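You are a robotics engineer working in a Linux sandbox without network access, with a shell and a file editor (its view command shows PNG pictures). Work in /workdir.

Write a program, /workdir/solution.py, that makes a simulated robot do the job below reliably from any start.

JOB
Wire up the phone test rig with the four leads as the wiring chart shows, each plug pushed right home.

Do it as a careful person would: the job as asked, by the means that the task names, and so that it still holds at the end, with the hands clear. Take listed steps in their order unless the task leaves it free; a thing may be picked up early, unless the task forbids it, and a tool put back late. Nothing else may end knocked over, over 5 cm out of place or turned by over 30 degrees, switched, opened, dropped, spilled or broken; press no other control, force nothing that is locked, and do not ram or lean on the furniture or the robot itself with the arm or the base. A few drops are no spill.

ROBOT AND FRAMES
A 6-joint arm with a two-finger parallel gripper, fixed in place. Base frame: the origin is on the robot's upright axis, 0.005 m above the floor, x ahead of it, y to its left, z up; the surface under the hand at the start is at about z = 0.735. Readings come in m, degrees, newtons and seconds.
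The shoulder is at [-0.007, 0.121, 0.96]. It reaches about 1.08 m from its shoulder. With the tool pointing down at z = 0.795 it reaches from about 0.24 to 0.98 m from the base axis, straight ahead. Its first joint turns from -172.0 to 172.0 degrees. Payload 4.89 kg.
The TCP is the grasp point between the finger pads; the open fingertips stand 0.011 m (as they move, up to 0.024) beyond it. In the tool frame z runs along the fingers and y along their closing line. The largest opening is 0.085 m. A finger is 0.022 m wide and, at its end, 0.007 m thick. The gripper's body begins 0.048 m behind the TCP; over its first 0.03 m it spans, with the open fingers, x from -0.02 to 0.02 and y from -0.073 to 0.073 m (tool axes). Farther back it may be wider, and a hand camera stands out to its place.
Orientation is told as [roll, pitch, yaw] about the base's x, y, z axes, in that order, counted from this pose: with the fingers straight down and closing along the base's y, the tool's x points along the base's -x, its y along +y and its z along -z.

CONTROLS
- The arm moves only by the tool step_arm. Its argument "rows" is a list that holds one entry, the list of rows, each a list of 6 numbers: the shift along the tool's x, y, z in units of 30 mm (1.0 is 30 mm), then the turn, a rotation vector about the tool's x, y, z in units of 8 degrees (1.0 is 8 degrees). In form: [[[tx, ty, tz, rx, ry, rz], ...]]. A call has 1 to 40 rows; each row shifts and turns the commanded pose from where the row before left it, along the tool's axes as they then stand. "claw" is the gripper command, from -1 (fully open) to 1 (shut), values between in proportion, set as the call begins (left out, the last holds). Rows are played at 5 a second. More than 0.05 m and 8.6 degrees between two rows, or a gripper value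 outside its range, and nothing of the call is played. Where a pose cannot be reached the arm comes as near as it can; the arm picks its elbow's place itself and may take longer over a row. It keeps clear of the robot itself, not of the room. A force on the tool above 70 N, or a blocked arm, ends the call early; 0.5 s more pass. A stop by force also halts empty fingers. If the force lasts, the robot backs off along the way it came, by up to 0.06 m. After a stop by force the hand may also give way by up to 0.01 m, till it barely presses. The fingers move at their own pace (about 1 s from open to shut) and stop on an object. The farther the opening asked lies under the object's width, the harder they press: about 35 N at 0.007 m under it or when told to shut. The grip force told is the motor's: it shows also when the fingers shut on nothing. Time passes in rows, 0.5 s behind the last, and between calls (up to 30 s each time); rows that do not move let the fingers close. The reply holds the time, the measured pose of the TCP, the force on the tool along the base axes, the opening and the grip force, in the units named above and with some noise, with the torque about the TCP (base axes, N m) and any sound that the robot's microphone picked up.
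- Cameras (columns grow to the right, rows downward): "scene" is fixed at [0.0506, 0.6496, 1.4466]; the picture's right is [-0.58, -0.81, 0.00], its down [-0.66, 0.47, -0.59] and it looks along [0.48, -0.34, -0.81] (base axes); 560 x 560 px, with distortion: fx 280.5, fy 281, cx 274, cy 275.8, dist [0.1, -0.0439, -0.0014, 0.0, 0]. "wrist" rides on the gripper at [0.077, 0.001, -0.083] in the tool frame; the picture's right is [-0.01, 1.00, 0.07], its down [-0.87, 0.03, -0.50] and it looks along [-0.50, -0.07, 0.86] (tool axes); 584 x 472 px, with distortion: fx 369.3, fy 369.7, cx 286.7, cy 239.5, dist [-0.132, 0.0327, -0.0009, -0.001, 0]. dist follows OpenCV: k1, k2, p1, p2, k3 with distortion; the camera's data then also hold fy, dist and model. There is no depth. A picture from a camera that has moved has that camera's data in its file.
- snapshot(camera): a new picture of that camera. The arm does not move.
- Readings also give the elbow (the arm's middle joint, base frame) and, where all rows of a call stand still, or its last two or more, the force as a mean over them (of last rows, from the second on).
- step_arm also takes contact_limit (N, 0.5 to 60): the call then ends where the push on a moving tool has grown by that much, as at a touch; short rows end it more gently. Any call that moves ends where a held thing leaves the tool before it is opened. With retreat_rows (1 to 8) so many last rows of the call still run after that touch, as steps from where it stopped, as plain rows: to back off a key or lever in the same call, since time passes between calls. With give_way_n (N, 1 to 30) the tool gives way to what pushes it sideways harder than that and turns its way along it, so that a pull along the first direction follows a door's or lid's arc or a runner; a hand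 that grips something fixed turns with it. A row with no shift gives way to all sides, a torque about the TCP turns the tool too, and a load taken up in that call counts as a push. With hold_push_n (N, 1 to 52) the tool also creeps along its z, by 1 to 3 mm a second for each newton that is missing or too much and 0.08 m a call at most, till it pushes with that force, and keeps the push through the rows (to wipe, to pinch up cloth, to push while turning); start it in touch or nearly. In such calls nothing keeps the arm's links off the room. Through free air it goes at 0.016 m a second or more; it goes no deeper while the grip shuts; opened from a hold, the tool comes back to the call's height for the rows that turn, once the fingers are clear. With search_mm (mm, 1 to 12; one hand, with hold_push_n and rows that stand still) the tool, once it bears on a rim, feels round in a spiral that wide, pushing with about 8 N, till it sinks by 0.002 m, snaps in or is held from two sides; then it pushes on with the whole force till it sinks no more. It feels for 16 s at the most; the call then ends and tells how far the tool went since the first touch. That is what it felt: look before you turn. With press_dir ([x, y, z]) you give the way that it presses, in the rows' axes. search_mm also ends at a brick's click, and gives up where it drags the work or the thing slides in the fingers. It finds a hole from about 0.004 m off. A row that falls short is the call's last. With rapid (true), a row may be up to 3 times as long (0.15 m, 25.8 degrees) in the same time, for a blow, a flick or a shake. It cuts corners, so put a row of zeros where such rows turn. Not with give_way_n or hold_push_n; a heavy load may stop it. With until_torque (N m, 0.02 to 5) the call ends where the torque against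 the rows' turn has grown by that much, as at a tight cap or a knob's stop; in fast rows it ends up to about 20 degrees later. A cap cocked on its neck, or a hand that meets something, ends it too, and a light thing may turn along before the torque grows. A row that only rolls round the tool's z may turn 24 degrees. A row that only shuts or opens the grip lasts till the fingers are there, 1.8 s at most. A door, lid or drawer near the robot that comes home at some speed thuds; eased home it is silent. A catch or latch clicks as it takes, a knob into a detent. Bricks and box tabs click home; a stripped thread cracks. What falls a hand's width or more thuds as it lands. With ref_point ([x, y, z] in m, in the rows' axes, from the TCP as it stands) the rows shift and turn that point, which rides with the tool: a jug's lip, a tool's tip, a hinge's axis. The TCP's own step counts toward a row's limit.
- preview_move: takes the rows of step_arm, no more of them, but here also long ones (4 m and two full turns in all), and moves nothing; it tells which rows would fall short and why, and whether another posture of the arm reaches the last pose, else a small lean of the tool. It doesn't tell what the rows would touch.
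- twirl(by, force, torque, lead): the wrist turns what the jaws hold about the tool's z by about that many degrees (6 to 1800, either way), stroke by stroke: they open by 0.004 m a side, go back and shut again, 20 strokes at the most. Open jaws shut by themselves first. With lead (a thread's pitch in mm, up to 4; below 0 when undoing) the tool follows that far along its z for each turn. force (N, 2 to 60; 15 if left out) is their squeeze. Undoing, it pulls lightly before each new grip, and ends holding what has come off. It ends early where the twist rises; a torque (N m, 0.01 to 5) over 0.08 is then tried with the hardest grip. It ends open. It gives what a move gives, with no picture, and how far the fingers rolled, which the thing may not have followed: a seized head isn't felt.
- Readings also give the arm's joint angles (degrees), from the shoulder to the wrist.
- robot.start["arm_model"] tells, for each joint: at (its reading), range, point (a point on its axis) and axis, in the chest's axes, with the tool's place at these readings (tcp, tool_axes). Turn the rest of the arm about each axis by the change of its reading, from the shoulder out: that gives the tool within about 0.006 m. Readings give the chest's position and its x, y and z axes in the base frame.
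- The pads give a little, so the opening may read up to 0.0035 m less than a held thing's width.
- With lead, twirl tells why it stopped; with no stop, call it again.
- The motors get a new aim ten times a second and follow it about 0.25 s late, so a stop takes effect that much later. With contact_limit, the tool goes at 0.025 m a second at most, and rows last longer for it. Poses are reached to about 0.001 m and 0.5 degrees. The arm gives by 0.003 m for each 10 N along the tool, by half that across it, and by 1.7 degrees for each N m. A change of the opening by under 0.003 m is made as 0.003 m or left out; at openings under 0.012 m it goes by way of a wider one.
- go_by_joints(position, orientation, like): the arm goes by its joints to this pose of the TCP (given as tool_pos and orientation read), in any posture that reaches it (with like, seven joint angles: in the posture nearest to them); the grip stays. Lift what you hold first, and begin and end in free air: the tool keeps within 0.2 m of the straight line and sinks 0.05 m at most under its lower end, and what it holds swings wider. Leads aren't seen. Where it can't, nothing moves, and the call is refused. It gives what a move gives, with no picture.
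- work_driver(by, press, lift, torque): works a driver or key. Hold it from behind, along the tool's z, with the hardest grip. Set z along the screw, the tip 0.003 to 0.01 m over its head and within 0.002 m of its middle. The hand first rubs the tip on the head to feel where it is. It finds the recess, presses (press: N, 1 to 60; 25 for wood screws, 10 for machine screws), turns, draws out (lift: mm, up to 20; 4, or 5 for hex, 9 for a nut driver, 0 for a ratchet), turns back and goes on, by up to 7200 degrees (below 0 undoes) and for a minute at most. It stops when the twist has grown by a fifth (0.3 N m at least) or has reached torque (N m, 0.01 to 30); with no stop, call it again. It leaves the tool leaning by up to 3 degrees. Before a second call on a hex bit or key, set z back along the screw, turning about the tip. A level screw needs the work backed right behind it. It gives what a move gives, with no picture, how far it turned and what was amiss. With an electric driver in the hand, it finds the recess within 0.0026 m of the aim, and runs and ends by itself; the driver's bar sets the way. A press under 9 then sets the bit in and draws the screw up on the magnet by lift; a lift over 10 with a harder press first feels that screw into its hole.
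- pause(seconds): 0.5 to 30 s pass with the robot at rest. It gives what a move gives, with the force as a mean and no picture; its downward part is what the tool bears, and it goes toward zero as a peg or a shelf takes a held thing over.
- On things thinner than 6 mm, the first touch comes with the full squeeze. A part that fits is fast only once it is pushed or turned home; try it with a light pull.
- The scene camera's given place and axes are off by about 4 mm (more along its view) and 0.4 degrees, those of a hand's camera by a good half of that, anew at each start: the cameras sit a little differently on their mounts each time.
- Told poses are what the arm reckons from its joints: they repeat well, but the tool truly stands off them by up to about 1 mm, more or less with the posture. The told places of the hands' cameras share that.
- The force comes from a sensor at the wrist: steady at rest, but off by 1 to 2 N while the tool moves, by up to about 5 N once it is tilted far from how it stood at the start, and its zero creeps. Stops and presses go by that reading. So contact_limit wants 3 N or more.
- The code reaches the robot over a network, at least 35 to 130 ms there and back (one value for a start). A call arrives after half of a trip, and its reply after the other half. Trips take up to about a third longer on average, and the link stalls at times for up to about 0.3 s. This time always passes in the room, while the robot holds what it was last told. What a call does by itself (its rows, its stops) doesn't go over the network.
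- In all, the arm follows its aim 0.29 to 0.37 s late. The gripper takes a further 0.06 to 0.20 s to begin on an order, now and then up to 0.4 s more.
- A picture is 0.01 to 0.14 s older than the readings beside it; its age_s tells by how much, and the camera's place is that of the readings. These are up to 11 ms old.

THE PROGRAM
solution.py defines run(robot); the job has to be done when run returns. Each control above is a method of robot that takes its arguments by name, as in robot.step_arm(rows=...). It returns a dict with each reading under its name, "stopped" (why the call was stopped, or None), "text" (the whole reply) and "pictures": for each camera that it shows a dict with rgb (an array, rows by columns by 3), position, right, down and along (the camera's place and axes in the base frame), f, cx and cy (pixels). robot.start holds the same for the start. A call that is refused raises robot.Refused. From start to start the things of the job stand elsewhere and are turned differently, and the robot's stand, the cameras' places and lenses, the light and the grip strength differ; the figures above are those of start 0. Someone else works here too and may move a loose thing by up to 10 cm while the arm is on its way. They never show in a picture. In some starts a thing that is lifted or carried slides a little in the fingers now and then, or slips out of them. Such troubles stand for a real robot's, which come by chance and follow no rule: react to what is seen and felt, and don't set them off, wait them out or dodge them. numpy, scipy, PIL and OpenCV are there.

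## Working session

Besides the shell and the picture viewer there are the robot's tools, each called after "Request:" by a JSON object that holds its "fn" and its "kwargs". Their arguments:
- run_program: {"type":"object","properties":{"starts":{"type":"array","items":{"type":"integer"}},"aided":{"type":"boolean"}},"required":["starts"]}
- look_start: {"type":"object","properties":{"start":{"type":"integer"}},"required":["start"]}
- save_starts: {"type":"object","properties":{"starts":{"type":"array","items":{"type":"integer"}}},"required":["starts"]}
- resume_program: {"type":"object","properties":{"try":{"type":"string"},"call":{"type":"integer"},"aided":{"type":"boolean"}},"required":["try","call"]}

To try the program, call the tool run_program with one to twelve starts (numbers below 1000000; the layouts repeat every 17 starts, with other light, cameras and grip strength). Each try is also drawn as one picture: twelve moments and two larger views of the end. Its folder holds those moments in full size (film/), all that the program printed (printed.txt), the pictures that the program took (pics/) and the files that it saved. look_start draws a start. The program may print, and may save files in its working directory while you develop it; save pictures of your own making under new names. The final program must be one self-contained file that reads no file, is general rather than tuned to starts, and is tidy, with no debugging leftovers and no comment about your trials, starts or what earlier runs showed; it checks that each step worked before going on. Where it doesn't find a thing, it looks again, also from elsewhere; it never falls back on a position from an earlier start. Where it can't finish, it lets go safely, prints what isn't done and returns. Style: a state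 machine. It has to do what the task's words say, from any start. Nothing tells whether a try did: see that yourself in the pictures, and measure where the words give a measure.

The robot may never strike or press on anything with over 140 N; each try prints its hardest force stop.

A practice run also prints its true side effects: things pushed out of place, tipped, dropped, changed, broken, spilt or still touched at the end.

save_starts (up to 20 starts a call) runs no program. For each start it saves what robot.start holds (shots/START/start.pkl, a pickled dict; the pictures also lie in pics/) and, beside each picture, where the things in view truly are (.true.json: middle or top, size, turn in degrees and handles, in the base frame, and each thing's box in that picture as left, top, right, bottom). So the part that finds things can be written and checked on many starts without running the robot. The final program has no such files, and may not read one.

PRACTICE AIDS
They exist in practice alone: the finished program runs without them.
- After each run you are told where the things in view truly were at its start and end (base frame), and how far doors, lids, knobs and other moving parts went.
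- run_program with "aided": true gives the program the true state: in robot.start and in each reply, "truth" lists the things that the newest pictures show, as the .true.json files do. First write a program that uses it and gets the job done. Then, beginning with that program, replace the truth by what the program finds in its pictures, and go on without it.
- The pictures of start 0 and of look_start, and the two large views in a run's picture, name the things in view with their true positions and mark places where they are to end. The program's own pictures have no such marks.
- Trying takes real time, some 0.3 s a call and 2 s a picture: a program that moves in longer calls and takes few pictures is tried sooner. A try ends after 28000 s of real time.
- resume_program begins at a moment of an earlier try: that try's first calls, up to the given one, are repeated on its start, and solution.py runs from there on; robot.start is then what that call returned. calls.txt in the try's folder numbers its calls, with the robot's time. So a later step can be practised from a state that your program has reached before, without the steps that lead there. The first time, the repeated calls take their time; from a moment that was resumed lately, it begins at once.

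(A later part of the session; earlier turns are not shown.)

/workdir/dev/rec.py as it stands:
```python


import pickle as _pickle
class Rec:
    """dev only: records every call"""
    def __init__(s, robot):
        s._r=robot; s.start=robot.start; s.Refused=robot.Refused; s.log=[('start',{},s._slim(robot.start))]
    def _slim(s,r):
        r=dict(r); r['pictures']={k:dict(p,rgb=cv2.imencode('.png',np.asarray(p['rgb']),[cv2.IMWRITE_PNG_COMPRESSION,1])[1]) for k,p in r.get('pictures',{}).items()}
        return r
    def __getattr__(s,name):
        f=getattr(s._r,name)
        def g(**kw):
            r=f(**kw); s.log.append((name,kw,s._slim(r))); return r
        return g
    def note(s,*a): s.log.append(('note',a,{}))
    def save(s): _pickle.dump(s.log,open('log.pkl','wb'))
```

View /workdir/v/a.png

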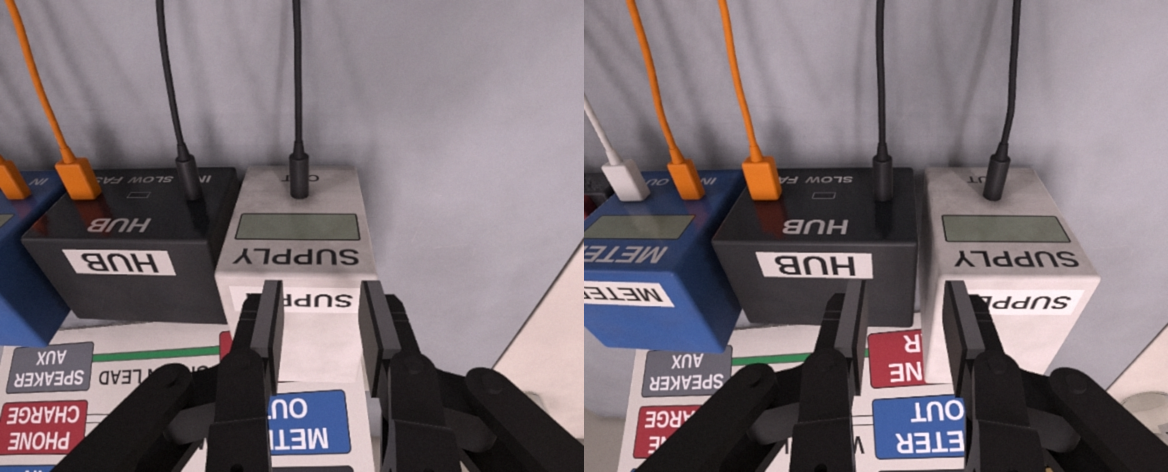

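```bash
cd /workdir && ls && wc -l src/*.py && cat build.sh
```

```text
__pycache__
build.sh
data
dev
pics
runs
shots
solution.py
src
start0
v
  384 src/a_core.py
  124 src/b_rig.py
  105 src/c_sockets.py
  114 src/d_chart.py
  272 src/e_leads.py
  164 src/f_room.py
  104 src/g_hold.py
  421 src/h_job.py
 1688 total
#!/bin/bash
# build.sh            -> final program;   build.sh dev/x.py ... -> program with dev harness appended
cd /workdir; if [ $# -eq 0 ]; then cat src/*.py > solution.py; else cat src/*.py dev/rec.py "$@" > solution.py; fi
python3 -m py_compile solution.py && wc -l solution.py
```

```bash
cd /workdir && cat src/a_core.py src/b_rig.py
```

```text
"""Wires up the phone test rig: four leads, eight plugs, each pushed home.

Lengths are in metres and angles in degrees. The rig frame has its origin on the
table under the supply's socket, u along the row of boxes, v into them and w up.
"""
import functools
from collections import namedtuple

import cv2
import numpy as np
from scipy import ndimage, optimize
from scipy.spatial import ConvexHull
from scipy.spatial.transform import Rotation

UP = np.array([0.0, 0.0, 1.0])
FINGERS_DOWN = np.diag([-1.0, 1.0, -1.0])
ROUGH_TABLE_Z = 0.735
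FULL_OPENING = 0.085
FINGER_REACH = 0.0243      # nearly shut fingertips beyond the TCP
FINGER_HALF_WIDTH = 0.011
ELBOW_LIMIT = ((20, 40), (-33, -13))      # first joint, and the least second joint that clears the robot's mast
FELL_SHORT = "out of reach, approached as far as the arm can"


# ---------------------------------------------------------------- geometry

def unit(heading):
    return np.array([np.cos(np.radians(heading)), np.sin(np.radians(heading)), 0.0])


def heading_of(vector):
    return float(np.degrees(np.arctan2(vector[1], vector[0])))


def wrap(angle):
    return (angle + 180.0) % 360.0 - 180.0


def turn(heading, pitch=0.0, roll=0.0):
    """Axes whose x points along the heading, raised by the pitch, and rolled about it."""
    ch, cp, cr = np.cos(np.radians([heading, pitch, roll]))
    sh, sp, sr = np.sin(np.radians([heading, pitch, roll]))
    return np.array([[ch * cp, -sh * cr - ch * sp * sr, sh * sr - ch * sp * cr],
                     [sh * cp, ch * cr - sh * sp * sr, -ch * sr - sh * sp * cr],
                     [sp, cp * sr, cp * cr]])


def box_corners(low, high):
    return np.array([[x, y, z] for x in (low[0], high[0])
                     for y in (low[1], high[1]) for z in (low[2], high[2])], float)


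def nearest_to_rays(origins, directions):
    """The point nearest to all the rays, and its distance from each."""
    directions = directions / np.linalg.norm(directions, axis=1, keepdims=True)
    across = np.eye(3) - directions[:, :, None] * directions[:, None, :]
    point = np.linalg.lstsq(across.sum(0), np.einsum("nij,nj->i", across, origins), rcond=None)[0]
    return point, np.linalg.norm(np.einsum("nij,nj->ni", across, point - origins), axis=1)


class Frame:
    """A place with three axes (the columns of `axes`), given in some outer frame."""

    def __init__(self, origin, axes):
        self.origin = np.array(origin, float)
        self.axes = np.array(axes, float)

    def out(self, points):
        return np.asarray(points, float) @ self.axes.T + self.origin

    def into(self, points):
        return (np.asarray(points, float) - self.origin) @ self.axes

    def inverse(self):
        return Frame(-self.origin @ self.axes, self.axes.T)

    def __matmul__(self, inner):
        return Frame(self.out(inner.origin), self.axes @ inner.axes)

    @property
    def heading(self):
        return heading_of(self.axes[:, 0])

    @property
    def pitch(self):
        return float(np.degrees(np.arcsin(np.clip(self.axes[2, 0], -1, 1))))

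    @property
    def roll(self):
        return float(np.degrees(np.arctan2(self.axes[2, 1], self.axes[2, 2])))


class Pose(namedtuple("Pose", "tip heading lean roll", defaults=(0.0, 0.0))):
    """A pose of the hand: the point between the fingertips, the way its camera faces,
    and how far the fingers lean that way from straight down."""

    def tool(self):
        axes = turn(self.heading, self.lean, self.roll) @ FINGERS_DOWN
        return Frame(np.asarray(self.tip) - FINGER_REACH * axes[:, 2], axes)

    @staticmethod
    def of(tool):
        upright = Frame(tool.origin, tool.axes @ FINGERS_DOWN)
        return Pose(tool.out([0, 0, FINGER_REACH]), upright.heading, upright.pitch, upright.roll)

    def shifted(self, by):
        return self._replace(tip=np.asarray(self.tip) + by)

    def at_height(self, height):
        return self._replace(tip=np.array([self.tip[0], self.tip[1], height]))


# ---------------------------------------------------------------- pictures

class View:
    """A picture with its lens and its camera's frame (x right, y down, z along)."""

    def __init__(self, picture):
        self.rgb = np.asarray(picture["rgb"])
        left, _, right = np.linalg.svd(np.array([picture[k] for k in ("right", "down", "along")], float).T)
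        self.told = self.frame = Frame(picture["position"], left @ right)
        self.lens = np.array([[picture["f"], 0, picture["cx"]],
                              [0, picture.get("fy", picture["f"]), picture["cy"]], [0, 0, 1.0]])
        self.distortion = np.array(picture.get("dist", np.zeros(5)), float)
        self.clear = np.ones(self.rgb.shape[:2], np.uint8)      # 0 where the gripper is in the way
        self.tool = self.opening = None

    def project(self, points):
        local = self.frame.into(points)
        depth = np.maximum(local[..., 2], 1e-3)
        x, y = local[..., 0] / depth, local[..., 1] / depth
        k1, k2, p1, p2, k3 = self.distortion
        r2 = np.minimum(x * x + y * y, 2.0)
        gain = 1 + r2 * (k1 + r2 * (k2 + r2 * k3))
        a, b = np.clip(x, -2, 2), np.clip(y, -2, 2)
        bent = np.stack([x * gain + 2 * p1 * a * b + p2 * (r2 + 2 * a * a),
                         y * gain + 2 * p2 * a * b + p1 * (r2 + 2 * b * b)], -1)
        return np.clip(bent * self.lens[[0, 1], [0, 1]] + self.lens[:2, 2], -9000, 9000)

    def rays(self, pixels):
        pixels = np.asarray(pixels, float)
        flat = cv2.undistortPointsIter(pixels.reshape(-1, 1, 2), self.lens, self.distortion,
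                                       None, None, (3, 20, 1e-8)).reshape(-1, 2)
        return (np.c_[flat, np.ones(len(flat))] @ self.frame.axes.T).reshape(pixels.shape[:-1] + (3,))

    def at_height(self, pixels, height):
        rays = self.rays(pixels)
        return self.frame.origin + rays * ((height - self.frame.origin[2]) / rays[..., 2:])

    def silhouette(self, solids, margin=0):
        """A mask of the picture where the convex solids (sets of points) show."""
        mask = np.zeros(self.rgb.shape[:2], np.uint8)
        for solid in solids:
            if self.frame.into(solid)[:, 2].max() > 0.01:
                cv2.fillConvexPoly(mask, cv2.convexHull(np.rint(self.project(solid)).astype(np.int32)), 1)
        return grow(mask, margin)


def disc(radius):
    return cv2.getStructuringElement(cv2.MORPH_ELLIPSE, (2 * radius + 1, 2 * radius + 1))


def grow(mask, radius):
    return cv2.dilate(mask.astype(np.uint8), disc(radius)) > 0


def blur(image, sigma):
    return cv2.GaussianBlur(image.astype(np.float32), (0, 0), sigma)


def sample(image, pixels, outside=0.0):
    """The image's values at pixels (any shape, then column and row), interpolated."""
    pixels = np.asarray(pixels, np.float32)
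    count = pixels.size // 2
    padded = np.zeros(((count // 1024 + 1) * 1024, 2), np.float32)
    padded[:count] = pixels.reshape(-1, 2)
    values = cv2.remap(np.asarray(image, np.float32), padded.reshape(-1, 1024, 2), None,
                       cv2.INTER_LINEAR, borderValue=(outside,) * 3)
    return values.reshape((-1,) + image.shape[2:])[:count].reshape(pixels.shape[:-1] + image.shape[2:])


def tones(rgb):
    """Log brightness, red against green and yellow against blue: light only shifts them."""
    mix = np.array([[1 / 3, 1.0, 0.5], [1 / 3, -1.0, 0.5], [1 / 3, 0.0, -1.0]], np.float32)
    return np.log(np.asarray(rgb, np.float32) + 12.0) @ mix


# ---------------------------------------------------------------- the robot

def gripper_solids(opening):
    """Convex pieces of the fingers, their links and the palm, in the tool frame."""
    def link(half_width, *corners):
        return np.array([[x, y, z] for x in (-half_width, half_width) for y, z in corners])

    pad = opening / 2
    swing = np.arcsin((pad - 0.0057) / 0.0575)
    knuckle = -0.0775 + 0.0575 * np.cos(swing)
    end = knuckle + 0.0445
    crank_y = 0.0306 + 0.0318 * np.cos(0.57 - swing)
    crank_z = -0.0835 + 0.0318 * np.sin(0.57 - swing)
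    side = [link(0.011, (pad, end), (pad + 0.0075, end), (pad, end - 0.038), (pad + 0.0075, end - 0.038)),
            link(0.008, (pad, end - 0.004), (pad + 0.012, end - 0.004), (pad, knuckle), (pad + 0.017, knuckle)),
            link(0.0135, (pad + 0.001, knuckle + 0.008), (pad + 0.016, knuckle + 0.008),
                 (pad + 0.032, knuckle - 0.002), (pad + 0.03, knuckle - 0.013), (pad + 0.001, knuckle - 0.006)),
            link(0.0135, (pad + 0.018, knuckle - 0.009), (pad + 0.032, knuckle - 0.002),
                 (crank_y + 0.008, crank_z + 0.003), (crank_y + 0.004, crank_z - 0.008), (crank_y - 0.009, crank_z)),
            link(0.0195, (pad + 0.001, knuckle + 0.005), (pad + 0.014, knuckle + 0.005),
                 (0.006, -0.078), (0.021, -0.082)),
            link(0.011, (crank_y, crank_z + 0.007), (crank_y, crank_z - 0.008), (0.025, -0.072), (0.03, -0.093))]
    palm = np.vstack([link(0.02, (-0.02, -0.062), (0.02, -0.062)), link(0.031, (-0.04, -0.075), (0.04, -0.075)),
                      link(0.038, (-0.043, -0.12), (0.043, -0.12))])
    return side + [piece * [1, -1, 1] for piece in side] + [palm]


class Stopped(Exception):
    """A move through free air ended early."""


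class Arm:
    """Moves the hand and takes its pictures. Poses are given in the frame `world`."""

    def __init__(self, robot):
        self.robot = robot
        self.reply = robot.start
        self.world = Frame(np.zeros(3), np.eye(3))
        self.aim = self.measured()
        self.mount_error = Frame(np.zeros(3), np.eye(3))
        self.mount = self.aim.inverse() @ View(robot.start["pictures"]["wrist"]).frame
        model = robot.start["arm_model"]
        joints = np.array(model["point"]) + robot.start["chest position"]
        across, outward = np.array(model["axis"][1]), -np.array(model["axis"][5])
        in_plane = joints - np.outer((joints - joints[0]) @ across, across)
        wrist = joints[5] + outward * ((joints[6] - joints[5]) @ outward)
        self.shoulder = in_plane[1]
        self.side_offset = (wrist - joints[0]) @ across
        self.upper_arm = np.linalg.norm(in_plane[3] - in_plane[1])
        self.forearm = np.linalg.norm(in_plane[4] - in_plane[3])
        self.wrist_link = np.linalg.norm(wrist - joints[5])
        self.hand_length = np.linalg.norm(np.array(model["tcp"]) + robot.start["chest position"] - wrist)

    def measured(self):
        axes = Rotation.from_euler("xyz", self.reply["orientation"], degrees=True).as_matrix()
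        return Frame(self.reply["tool_pos"], axes @ FINGERS_DOWN)

    @property
    def tool(self):
        return self.world.inverse() @ self.measured()

    @property
    def pose(self):
        return Pose.of(self.world.inverse() @ self.aim)

    @property
    def force(self):
        return np.array(self.reply.get("mean force", self.reply["force"])) @ self.world.axes

    @property
    def gap(self):
        return self.reply["gripper_width"]

    def outward(self, point):
        """The heading from the shoulder to a point."""
        return heading_of(np.asarray(point) - self.world.into(self.shoulder))

    def posture(self, pose):
        """The arm's spare reach at a pose, the last joint's angle and points on the wrist's links."""
        tool = pose.tool()
        along = tool.axes[:, 2]
        shoulder = self.world.into(self.shoulder)
        wrist = tool.origin - self.hand_length * along
        radius = max(np.linalg.norm((wrist - shoulder)[:2]), self.side_offset)
        across = unit(heading_of(wrist - shoulder) - np.degrees(np.arcsin(self.side_offset / radius)) + 90)
        outward = np.cross(along, across)
        outward /= np.linalg.norm(outward)
        bend = wrist - self.wrist_link * outward
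        forearm_end = bend - self.side_offset * across
        span = np.linalg.norm(forearm_end - shoulder)
        twist = np.degrees(np.arctan2(tool.axes[:, 1] @ outward, -tool.axes[:, 0] @ outward))
        fold = np.clip((self.upper_arm ** 2 + span ** 2 - self.forearm ** 2) / (2 * self.upper_arm * span), -1, 1)
        shoulder_angle = np.degrees(np.arccos((forearm_end - shoulder)[2] / span) - np.arccos(fold))
        elbow_room = shoulder_angle - np.interp(wrap(heading_of(across) - 90 + self.world.heading), *ELBOW_LIMIT)
        spare = min(self.upper_arm + self.forearm - 0.006 - span, span - 0.17, radius - 0.25, 0.007 * elbow_room)
        links = np.array([wrist + 0.11 * along, wrist + 0.055 * along, wrist, (wrist + bend) / 2, bend,
                          (bend + forearm_end) / 2, forearm_end])
        return spare, twist, links

    def reaches(self, pose):
        spare, twist, _ = self.posture(pose)
        return spare > 0 and abs(twist) < 168

    def within_reach(self, pose):
        """The pose, drawn level towards the middle of the arm's range as far as it needs."""
        shoulder = self.world.into(self.shoulder)
        for _ in range(60):
            if self.posture(pose)[0] > 0:
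                break
            far = np.linalg.norm((np.asarray(pose.tip) - shoulder)[:2]) > 0.6
            pose = pose.shifted((-0.005 if far else 0.005) * unit(self.outward(pose.tip)))
        return pose

    def between(self, start, goal, step, swing=7.5):
        """Poses from one pose to the next, turning the way round that the last joint allows."""
        first = self.outward(start.tip) - 11
        last = first + wrap(self.outward(goal.tip) - 11 - first)
        begin = np.array([*start.tip, first + wrap(start.heading - first), start.lean, start.roll])
        change = np.array([*goal.tip, last + wrap(goal.heading - last), goal.lean, goal.roll]) - begin
        count = int(np.ceil(max(np.linalg.norm(change[:3]) / step - 1e-6,
                                np.hypot(abs(change[3]) + abs(change[5]), change[4]) / swing, 1)))
        states = begin + change * np.arange(1, count + 1)[:, None] / count
        return [Pose(state[:3], *state[3:]) for state in states]

    def way(self, *goals, step=0.035):
        """Poses along a way through the goals, bent where it would leave the arm's range."""
        poses = [self.pose]
        for goal in goals:
            poses += self.between(poses[-1], self.within_reach(goal), step)
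        return [self.within_reach(pose) for pose in poses[1:]]

    def travel(self, *goals, step=0.035, **options):
        """Goes through free air; raises Stopped if something ends the move early."""
        if not self.move(*self.way(*goals, step=step), **options):
            raise Stopped(self.reply["stopped"] or FELL_SHORT)
        self.trim_aim()

    def move(self, *goals, step=0.04, rest=0, opening=None, **options):
        """Goes straight through the poses; returns False if the move was stopped on the way."""
        if opening is not None:
            options["claw"] = float(1 - 2 * opening / FULL_OPENING)
        poses = [self.pose]
        for goal in goals:
            poses += self.between(poses[-1], goal, step)
        aims = [self.world @ pose.tool() for pose in poses + poses[-1:] * rest]
        for first in range(0, len(aims) - 1, 40):
            batch = aims[first:first + 41]
            steps = [before.inverse() @ after for before, after in zip(batch, batch[1:])]
            rows = [(np.r_[s.origin / 0.03, Rotation.from_matrix(s.axes).as_rotvec(degrees=True) / 8]).tolist()
                    for s in steps]
            self.reply = self.robot.step_arm(rows=[rows], **options)
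            self.aim = batch[-1]
            if self.reply["stopped"] or FELL_SHORT in self.reply:
                self.aim = self.measured()
                return False
        return True

    def trim_aim(self):
        """The reckoned aim drifts from the robot's: in free air, this draws it back to the readings."""
        error = self.aim.inverse() @ self.measured()
        part_turn = Rotation.from_rotvec(0.3 * Rotation.from_matrix(error.axes).as_rotvec())
        self.aim = self.aim @ Frame(0.4 * error.origin, part_turn.as_matrix())

    def grip(self, opening):
        self.move(rest=1, opening=opening)

    def lowest_point(self):
        return self.tool.out(np.vstack(gripper_solids(self.gap)))[:, 2].min()

    def feel_down(self, depth):
        """Lowers the fingers till they touch; returns the height of what they touch, or None."""
        if self.move(self.pose.shifted(-depth * UP), step=0.0012, contact_limit=4):
            return None
        self.move(self.pose.shifted(-0.001 * UP), rest=1)
        return self.lowest_point()

    def look(self):
        return self.wrist_view(self.robot.snapshot(camera="wrist")["pictures"]["wrist"])

    def wrist_view(self, picture):
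        view = self.place(View(picture))
        view.opening = self.gap
        view.clear = ~view.silhouette([view.tool.out(solid) for solid in gripper_solids(self.gap)], 9)
        return view

    def place(self, view):
        """Sets a view of the hand's camera into the frame `world`."""
        told = self.world.inverse() @ view.told
        view.tool, view.frame = told @ self.mount.inverse(), told @ self.mount_error
        return view

    def scene_view(self, picture=None):
        view = View(picture or self.robot.snapshot(camera="scene")["pictures"]["scene"])
        view.frame = self.world.inverse() @ view.told
        return view


# ---------------------------------------------------------------- the rig

SOCKET_HEIGHT = 0.040
RIG_BOXES = [((-0.040, 0, 0), (0.040, 0.110, 0.108)),      # supply
             ((0.049, 0, 0), (0.167, 0.080, 0.084)),       # hub
             ((0.175, 0, 0), (0.264, 0.080, 0.108)),       # meter
             ((0.272, 0, 0), (0.371, 0.165, 0.052)),       # phone on its stand
             ((0.381, 0, 0), (0.456, 0.080, 0.130))]       # speaker
RIG_FEET = [(((u0 + u1) / 2 - 0.014, v1, 0), ((u0 + u1) / 2 + 0.014, v1 + 0.026, 0.004))
            for (u0, _, _), (u1, v1, _) in RIG_BOXES]
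RIG_MIDDLE = np.array([0.21, 0.04, 0.05])

BEIGE, CHARCOAL, BLUE, GREY = (215, 210, 190), (58, 58, 62), (45, 110, 190), (105, 105, 108)
CRIMSON, BLACK, PAPER, DISPLAY = (185, 45, 75), (25, 25, 28), (215, 215, 215), (130, 150, 115)
TABLE_GREY = (175, 175, 178)


def patch(colour, low, high, counts, normal, shade=1.0):
    """Sample points of a flat patch: place, normal and colour in each row."""
    lines = [a + (b - a) * (np.arange(n) + 0.5) / n for a, b, n in zip(low, high, counts)]
    places = np.stack(np.meshgrid(*lines), -1).reshape(-1, 3)
    return np.c_[places, np.tile([*normal, *(shade * np.array(colour))], (len(places), 1))]


def rig_looks():
    def top(colour, u0, u1, v0, v1, height, columns, rows):
        return patch(colour, (u0, v0, height), (u1, v1, height), (columns, rows, 1), UP)

    def front(colour, u0, u1, w0, w1, columns, rows):
        return patch(colour, (u0, 0, w0), (u1, 0, w1), (columns, 1, rows), (0, -1, 0), 0.72)

    return np.vstack([
        top(BEIGE, -0.04, 0.04, 0.03, 0.11, 0.108, 6, 6), top(BEIGE, -0.04, 0.04, 0, 0.01, 0.108, 6, 1),
        top(CHARCOAL, 0.049, 0.167, 0.03, 0.08, 0.084, 9, 4), top(PAPER, 0.078, 0.138, 0.008, 0.028, 0.084, 4, 2),
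        top(BLUE, 0.175, 0.264, 0.03, 0.08, 0.108, 8, 5), top(PAPER, 0.187, 0.253, 0.008, 0.028, 0.108, 4, 2),
        top(BLACK, 0.29, 0.353, 0.008, 0.10, 0.047, 4, 5), top(CRIMSON, 0.354, 0.36, 0, 0.10, 0.047, 1, 6),
        top(GREY, 0.381, 0.456, 0.03, 0.08, 0.130, 5, 3), top(PAPER, 0.386, 0.451, 0.008, 0.028, 0.130, 4, 1),
        front(BEIGE, -0.04, 0.04, 0, 0.055, 6, 4), front(DISPLAY, -0.033, 0.033, 0.06, 0.082, 4, 1),
        front(CHARCOAL, 0.049, 0.167, 0.022, 0.06, 9, 2), front(CHARCOAL, 0.049, 0.167, 0, 0.01, 9, 1),
        front(BLUE, 0.175, 0.264, 0, 0.056, 7, 4), front(DISPLAY, 0.187, 0.253, 0.06, 0.082, 5, 2),
        front(CHARCOAL, 0.272, 0.371, 0, 0.03, 7, 2), front(CRIMSON, 0.283, 0.315, 0.033, 0.047, 4, 1),
        front(CRIMSON, 0.33, 0.345, 0.033, 0.047, 2, 1), front(GREY, 0.381, 0.456, 0, 0.05, 5, 3),
        top(TABLE_GREY, -0.04, 0.456, -0.02, -0.005, 0, 26, 1)])


class Likeness:
    """Scores how well a coloured model, set down somewhere, matches the pictures."""

    WEIGHTS = np.array([1.0, 1.6, 1.3])

    def __init__(self, looks, views):
        self.places, self.normals = looks[:, :3], looks[:, 3:6]
        self.wanted = tones(looks[:, 6:]) * self.WEIGHTS
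        self.views = views
        self.images = [tones(blur(view.rgb, 1.0)) * self.WEIGHTS.astype(np.float32) for view in views]

    def scores(self, origins, heading, size=1.0):
        """One correlation for each picture and origin, lowered where little is in sight."""
        axes = turn(heading)
        points = np.asarray(origins)[:, None] + size * self.places @ axes.T
        result = []
        for view, image in zip(self.views, self.images):
            pixels = view.project(points)
            sight = view.frame.origin - points
            facing = (sight * (self.normals @ axes.T)).sum(-1) / np.linalg.norm(sight, axis=-1)
            facing = np.clip(4 * facing, 0, 1)
            weight = (facing * sample(view.clear, pixels))[..., None] + 1e-6
            seen, wanted = (values - (values * weight).sum(1, keepdims=True) / weight.sum(1, keepdims=True)
                            for values in (sample(image, pixels), self.wanted))
            spread = np.sqrt((weight * seen ** 2).sum((1, 2)) * (weight * wanted ** 2).sum((1, 2))) + 1e-6
            share = weight.sum((1, 2)) / (facing.sum(1) + 1)
            result.append((weight * seen * wanted).sum((1, 2)) / spread * np.sqrt(share))
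        return np.array(result)

    def search(self, anchor, spots, headings):
        """The best frame with the model's anchor on one of the spots, and its score."""
        found = []
        for heading in headings:
            origins = spots - turn(heading) @ anchor
            scores = self.scores(origins, heading).max(0)
            found.append((scores.max(), [*origins[scores.argmax()], heading]))
        found.sort(key=lambda entry: -entry[0])
        return max((self.refine(Frame(guess[:3], turn(guess[3]))) for _, guess in found[:3]),
                   key=lambda entry: entry[1])

    def refine(self, frame):
        def cost(x):
            scores = np.maximum(self.scores([x[:3]], x[3]), 0)
            return -(scores ** 4).sum() + 10 * (x[2] - frame.origin[2]) ** 2

        start = np.r_[frame.origin, frame.heading]
        simplex = np.vstack([start, start + np.diag([0.012, 0.012, 0.008, 4.0])])
        x = optimize.minimize(cost, start, method="Nelder-Mead",
                              options={"initial_simplex": simplex, "maxfev": 160}).x
        return Frame(x[:3], turn(x[3])), float(self.scores([x[:3]], x[3]).max())


def blue_spots(views, height, spacing=0.016):
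    """Places at the given height that look blue in some picture."""
    spots = []
    for view in views:
        colours = tones(blur(view.rgb, 1.0))
        blue = (colours[..., 2] - np.median(colours[..., 2]) < -0.45) & (view.clear > 0)
        rows, columns = np.nonzero(blue)
        if len(rows):
            pixels = np.c_[columns, rows]
            spots.append(view.at_height(pixels, height)[view.rays(pixels)[:, 2] < -0.1])
    if not spots:
        return np.zeros((0, 3))
    cells = np.unique(np.rint(np.vstack(spots)[:, :2] / spacing), axis=0)
    return np.c_[cells * spacing, np.full(len(cells), height)]


def find_rig(views):
    """The rig's frame in the base frame, found from its colours, and the match's score."""
    meter_top = np.array([0.22, 0.055, 0.108])
    spots = blue_spots(views, ROUGH_TABLE_Z + meter_top[2])
    reach = np.linalg.norm(spots[:, :2], axis=1)
    spots = spots[(reach > 0.35) & (reach < 1.1)]
    if not len(spots):
        return None, 0.0
    return Likeness(rig_looks(), views).search(meter_top, spots, range(-180, 180, 6))
```

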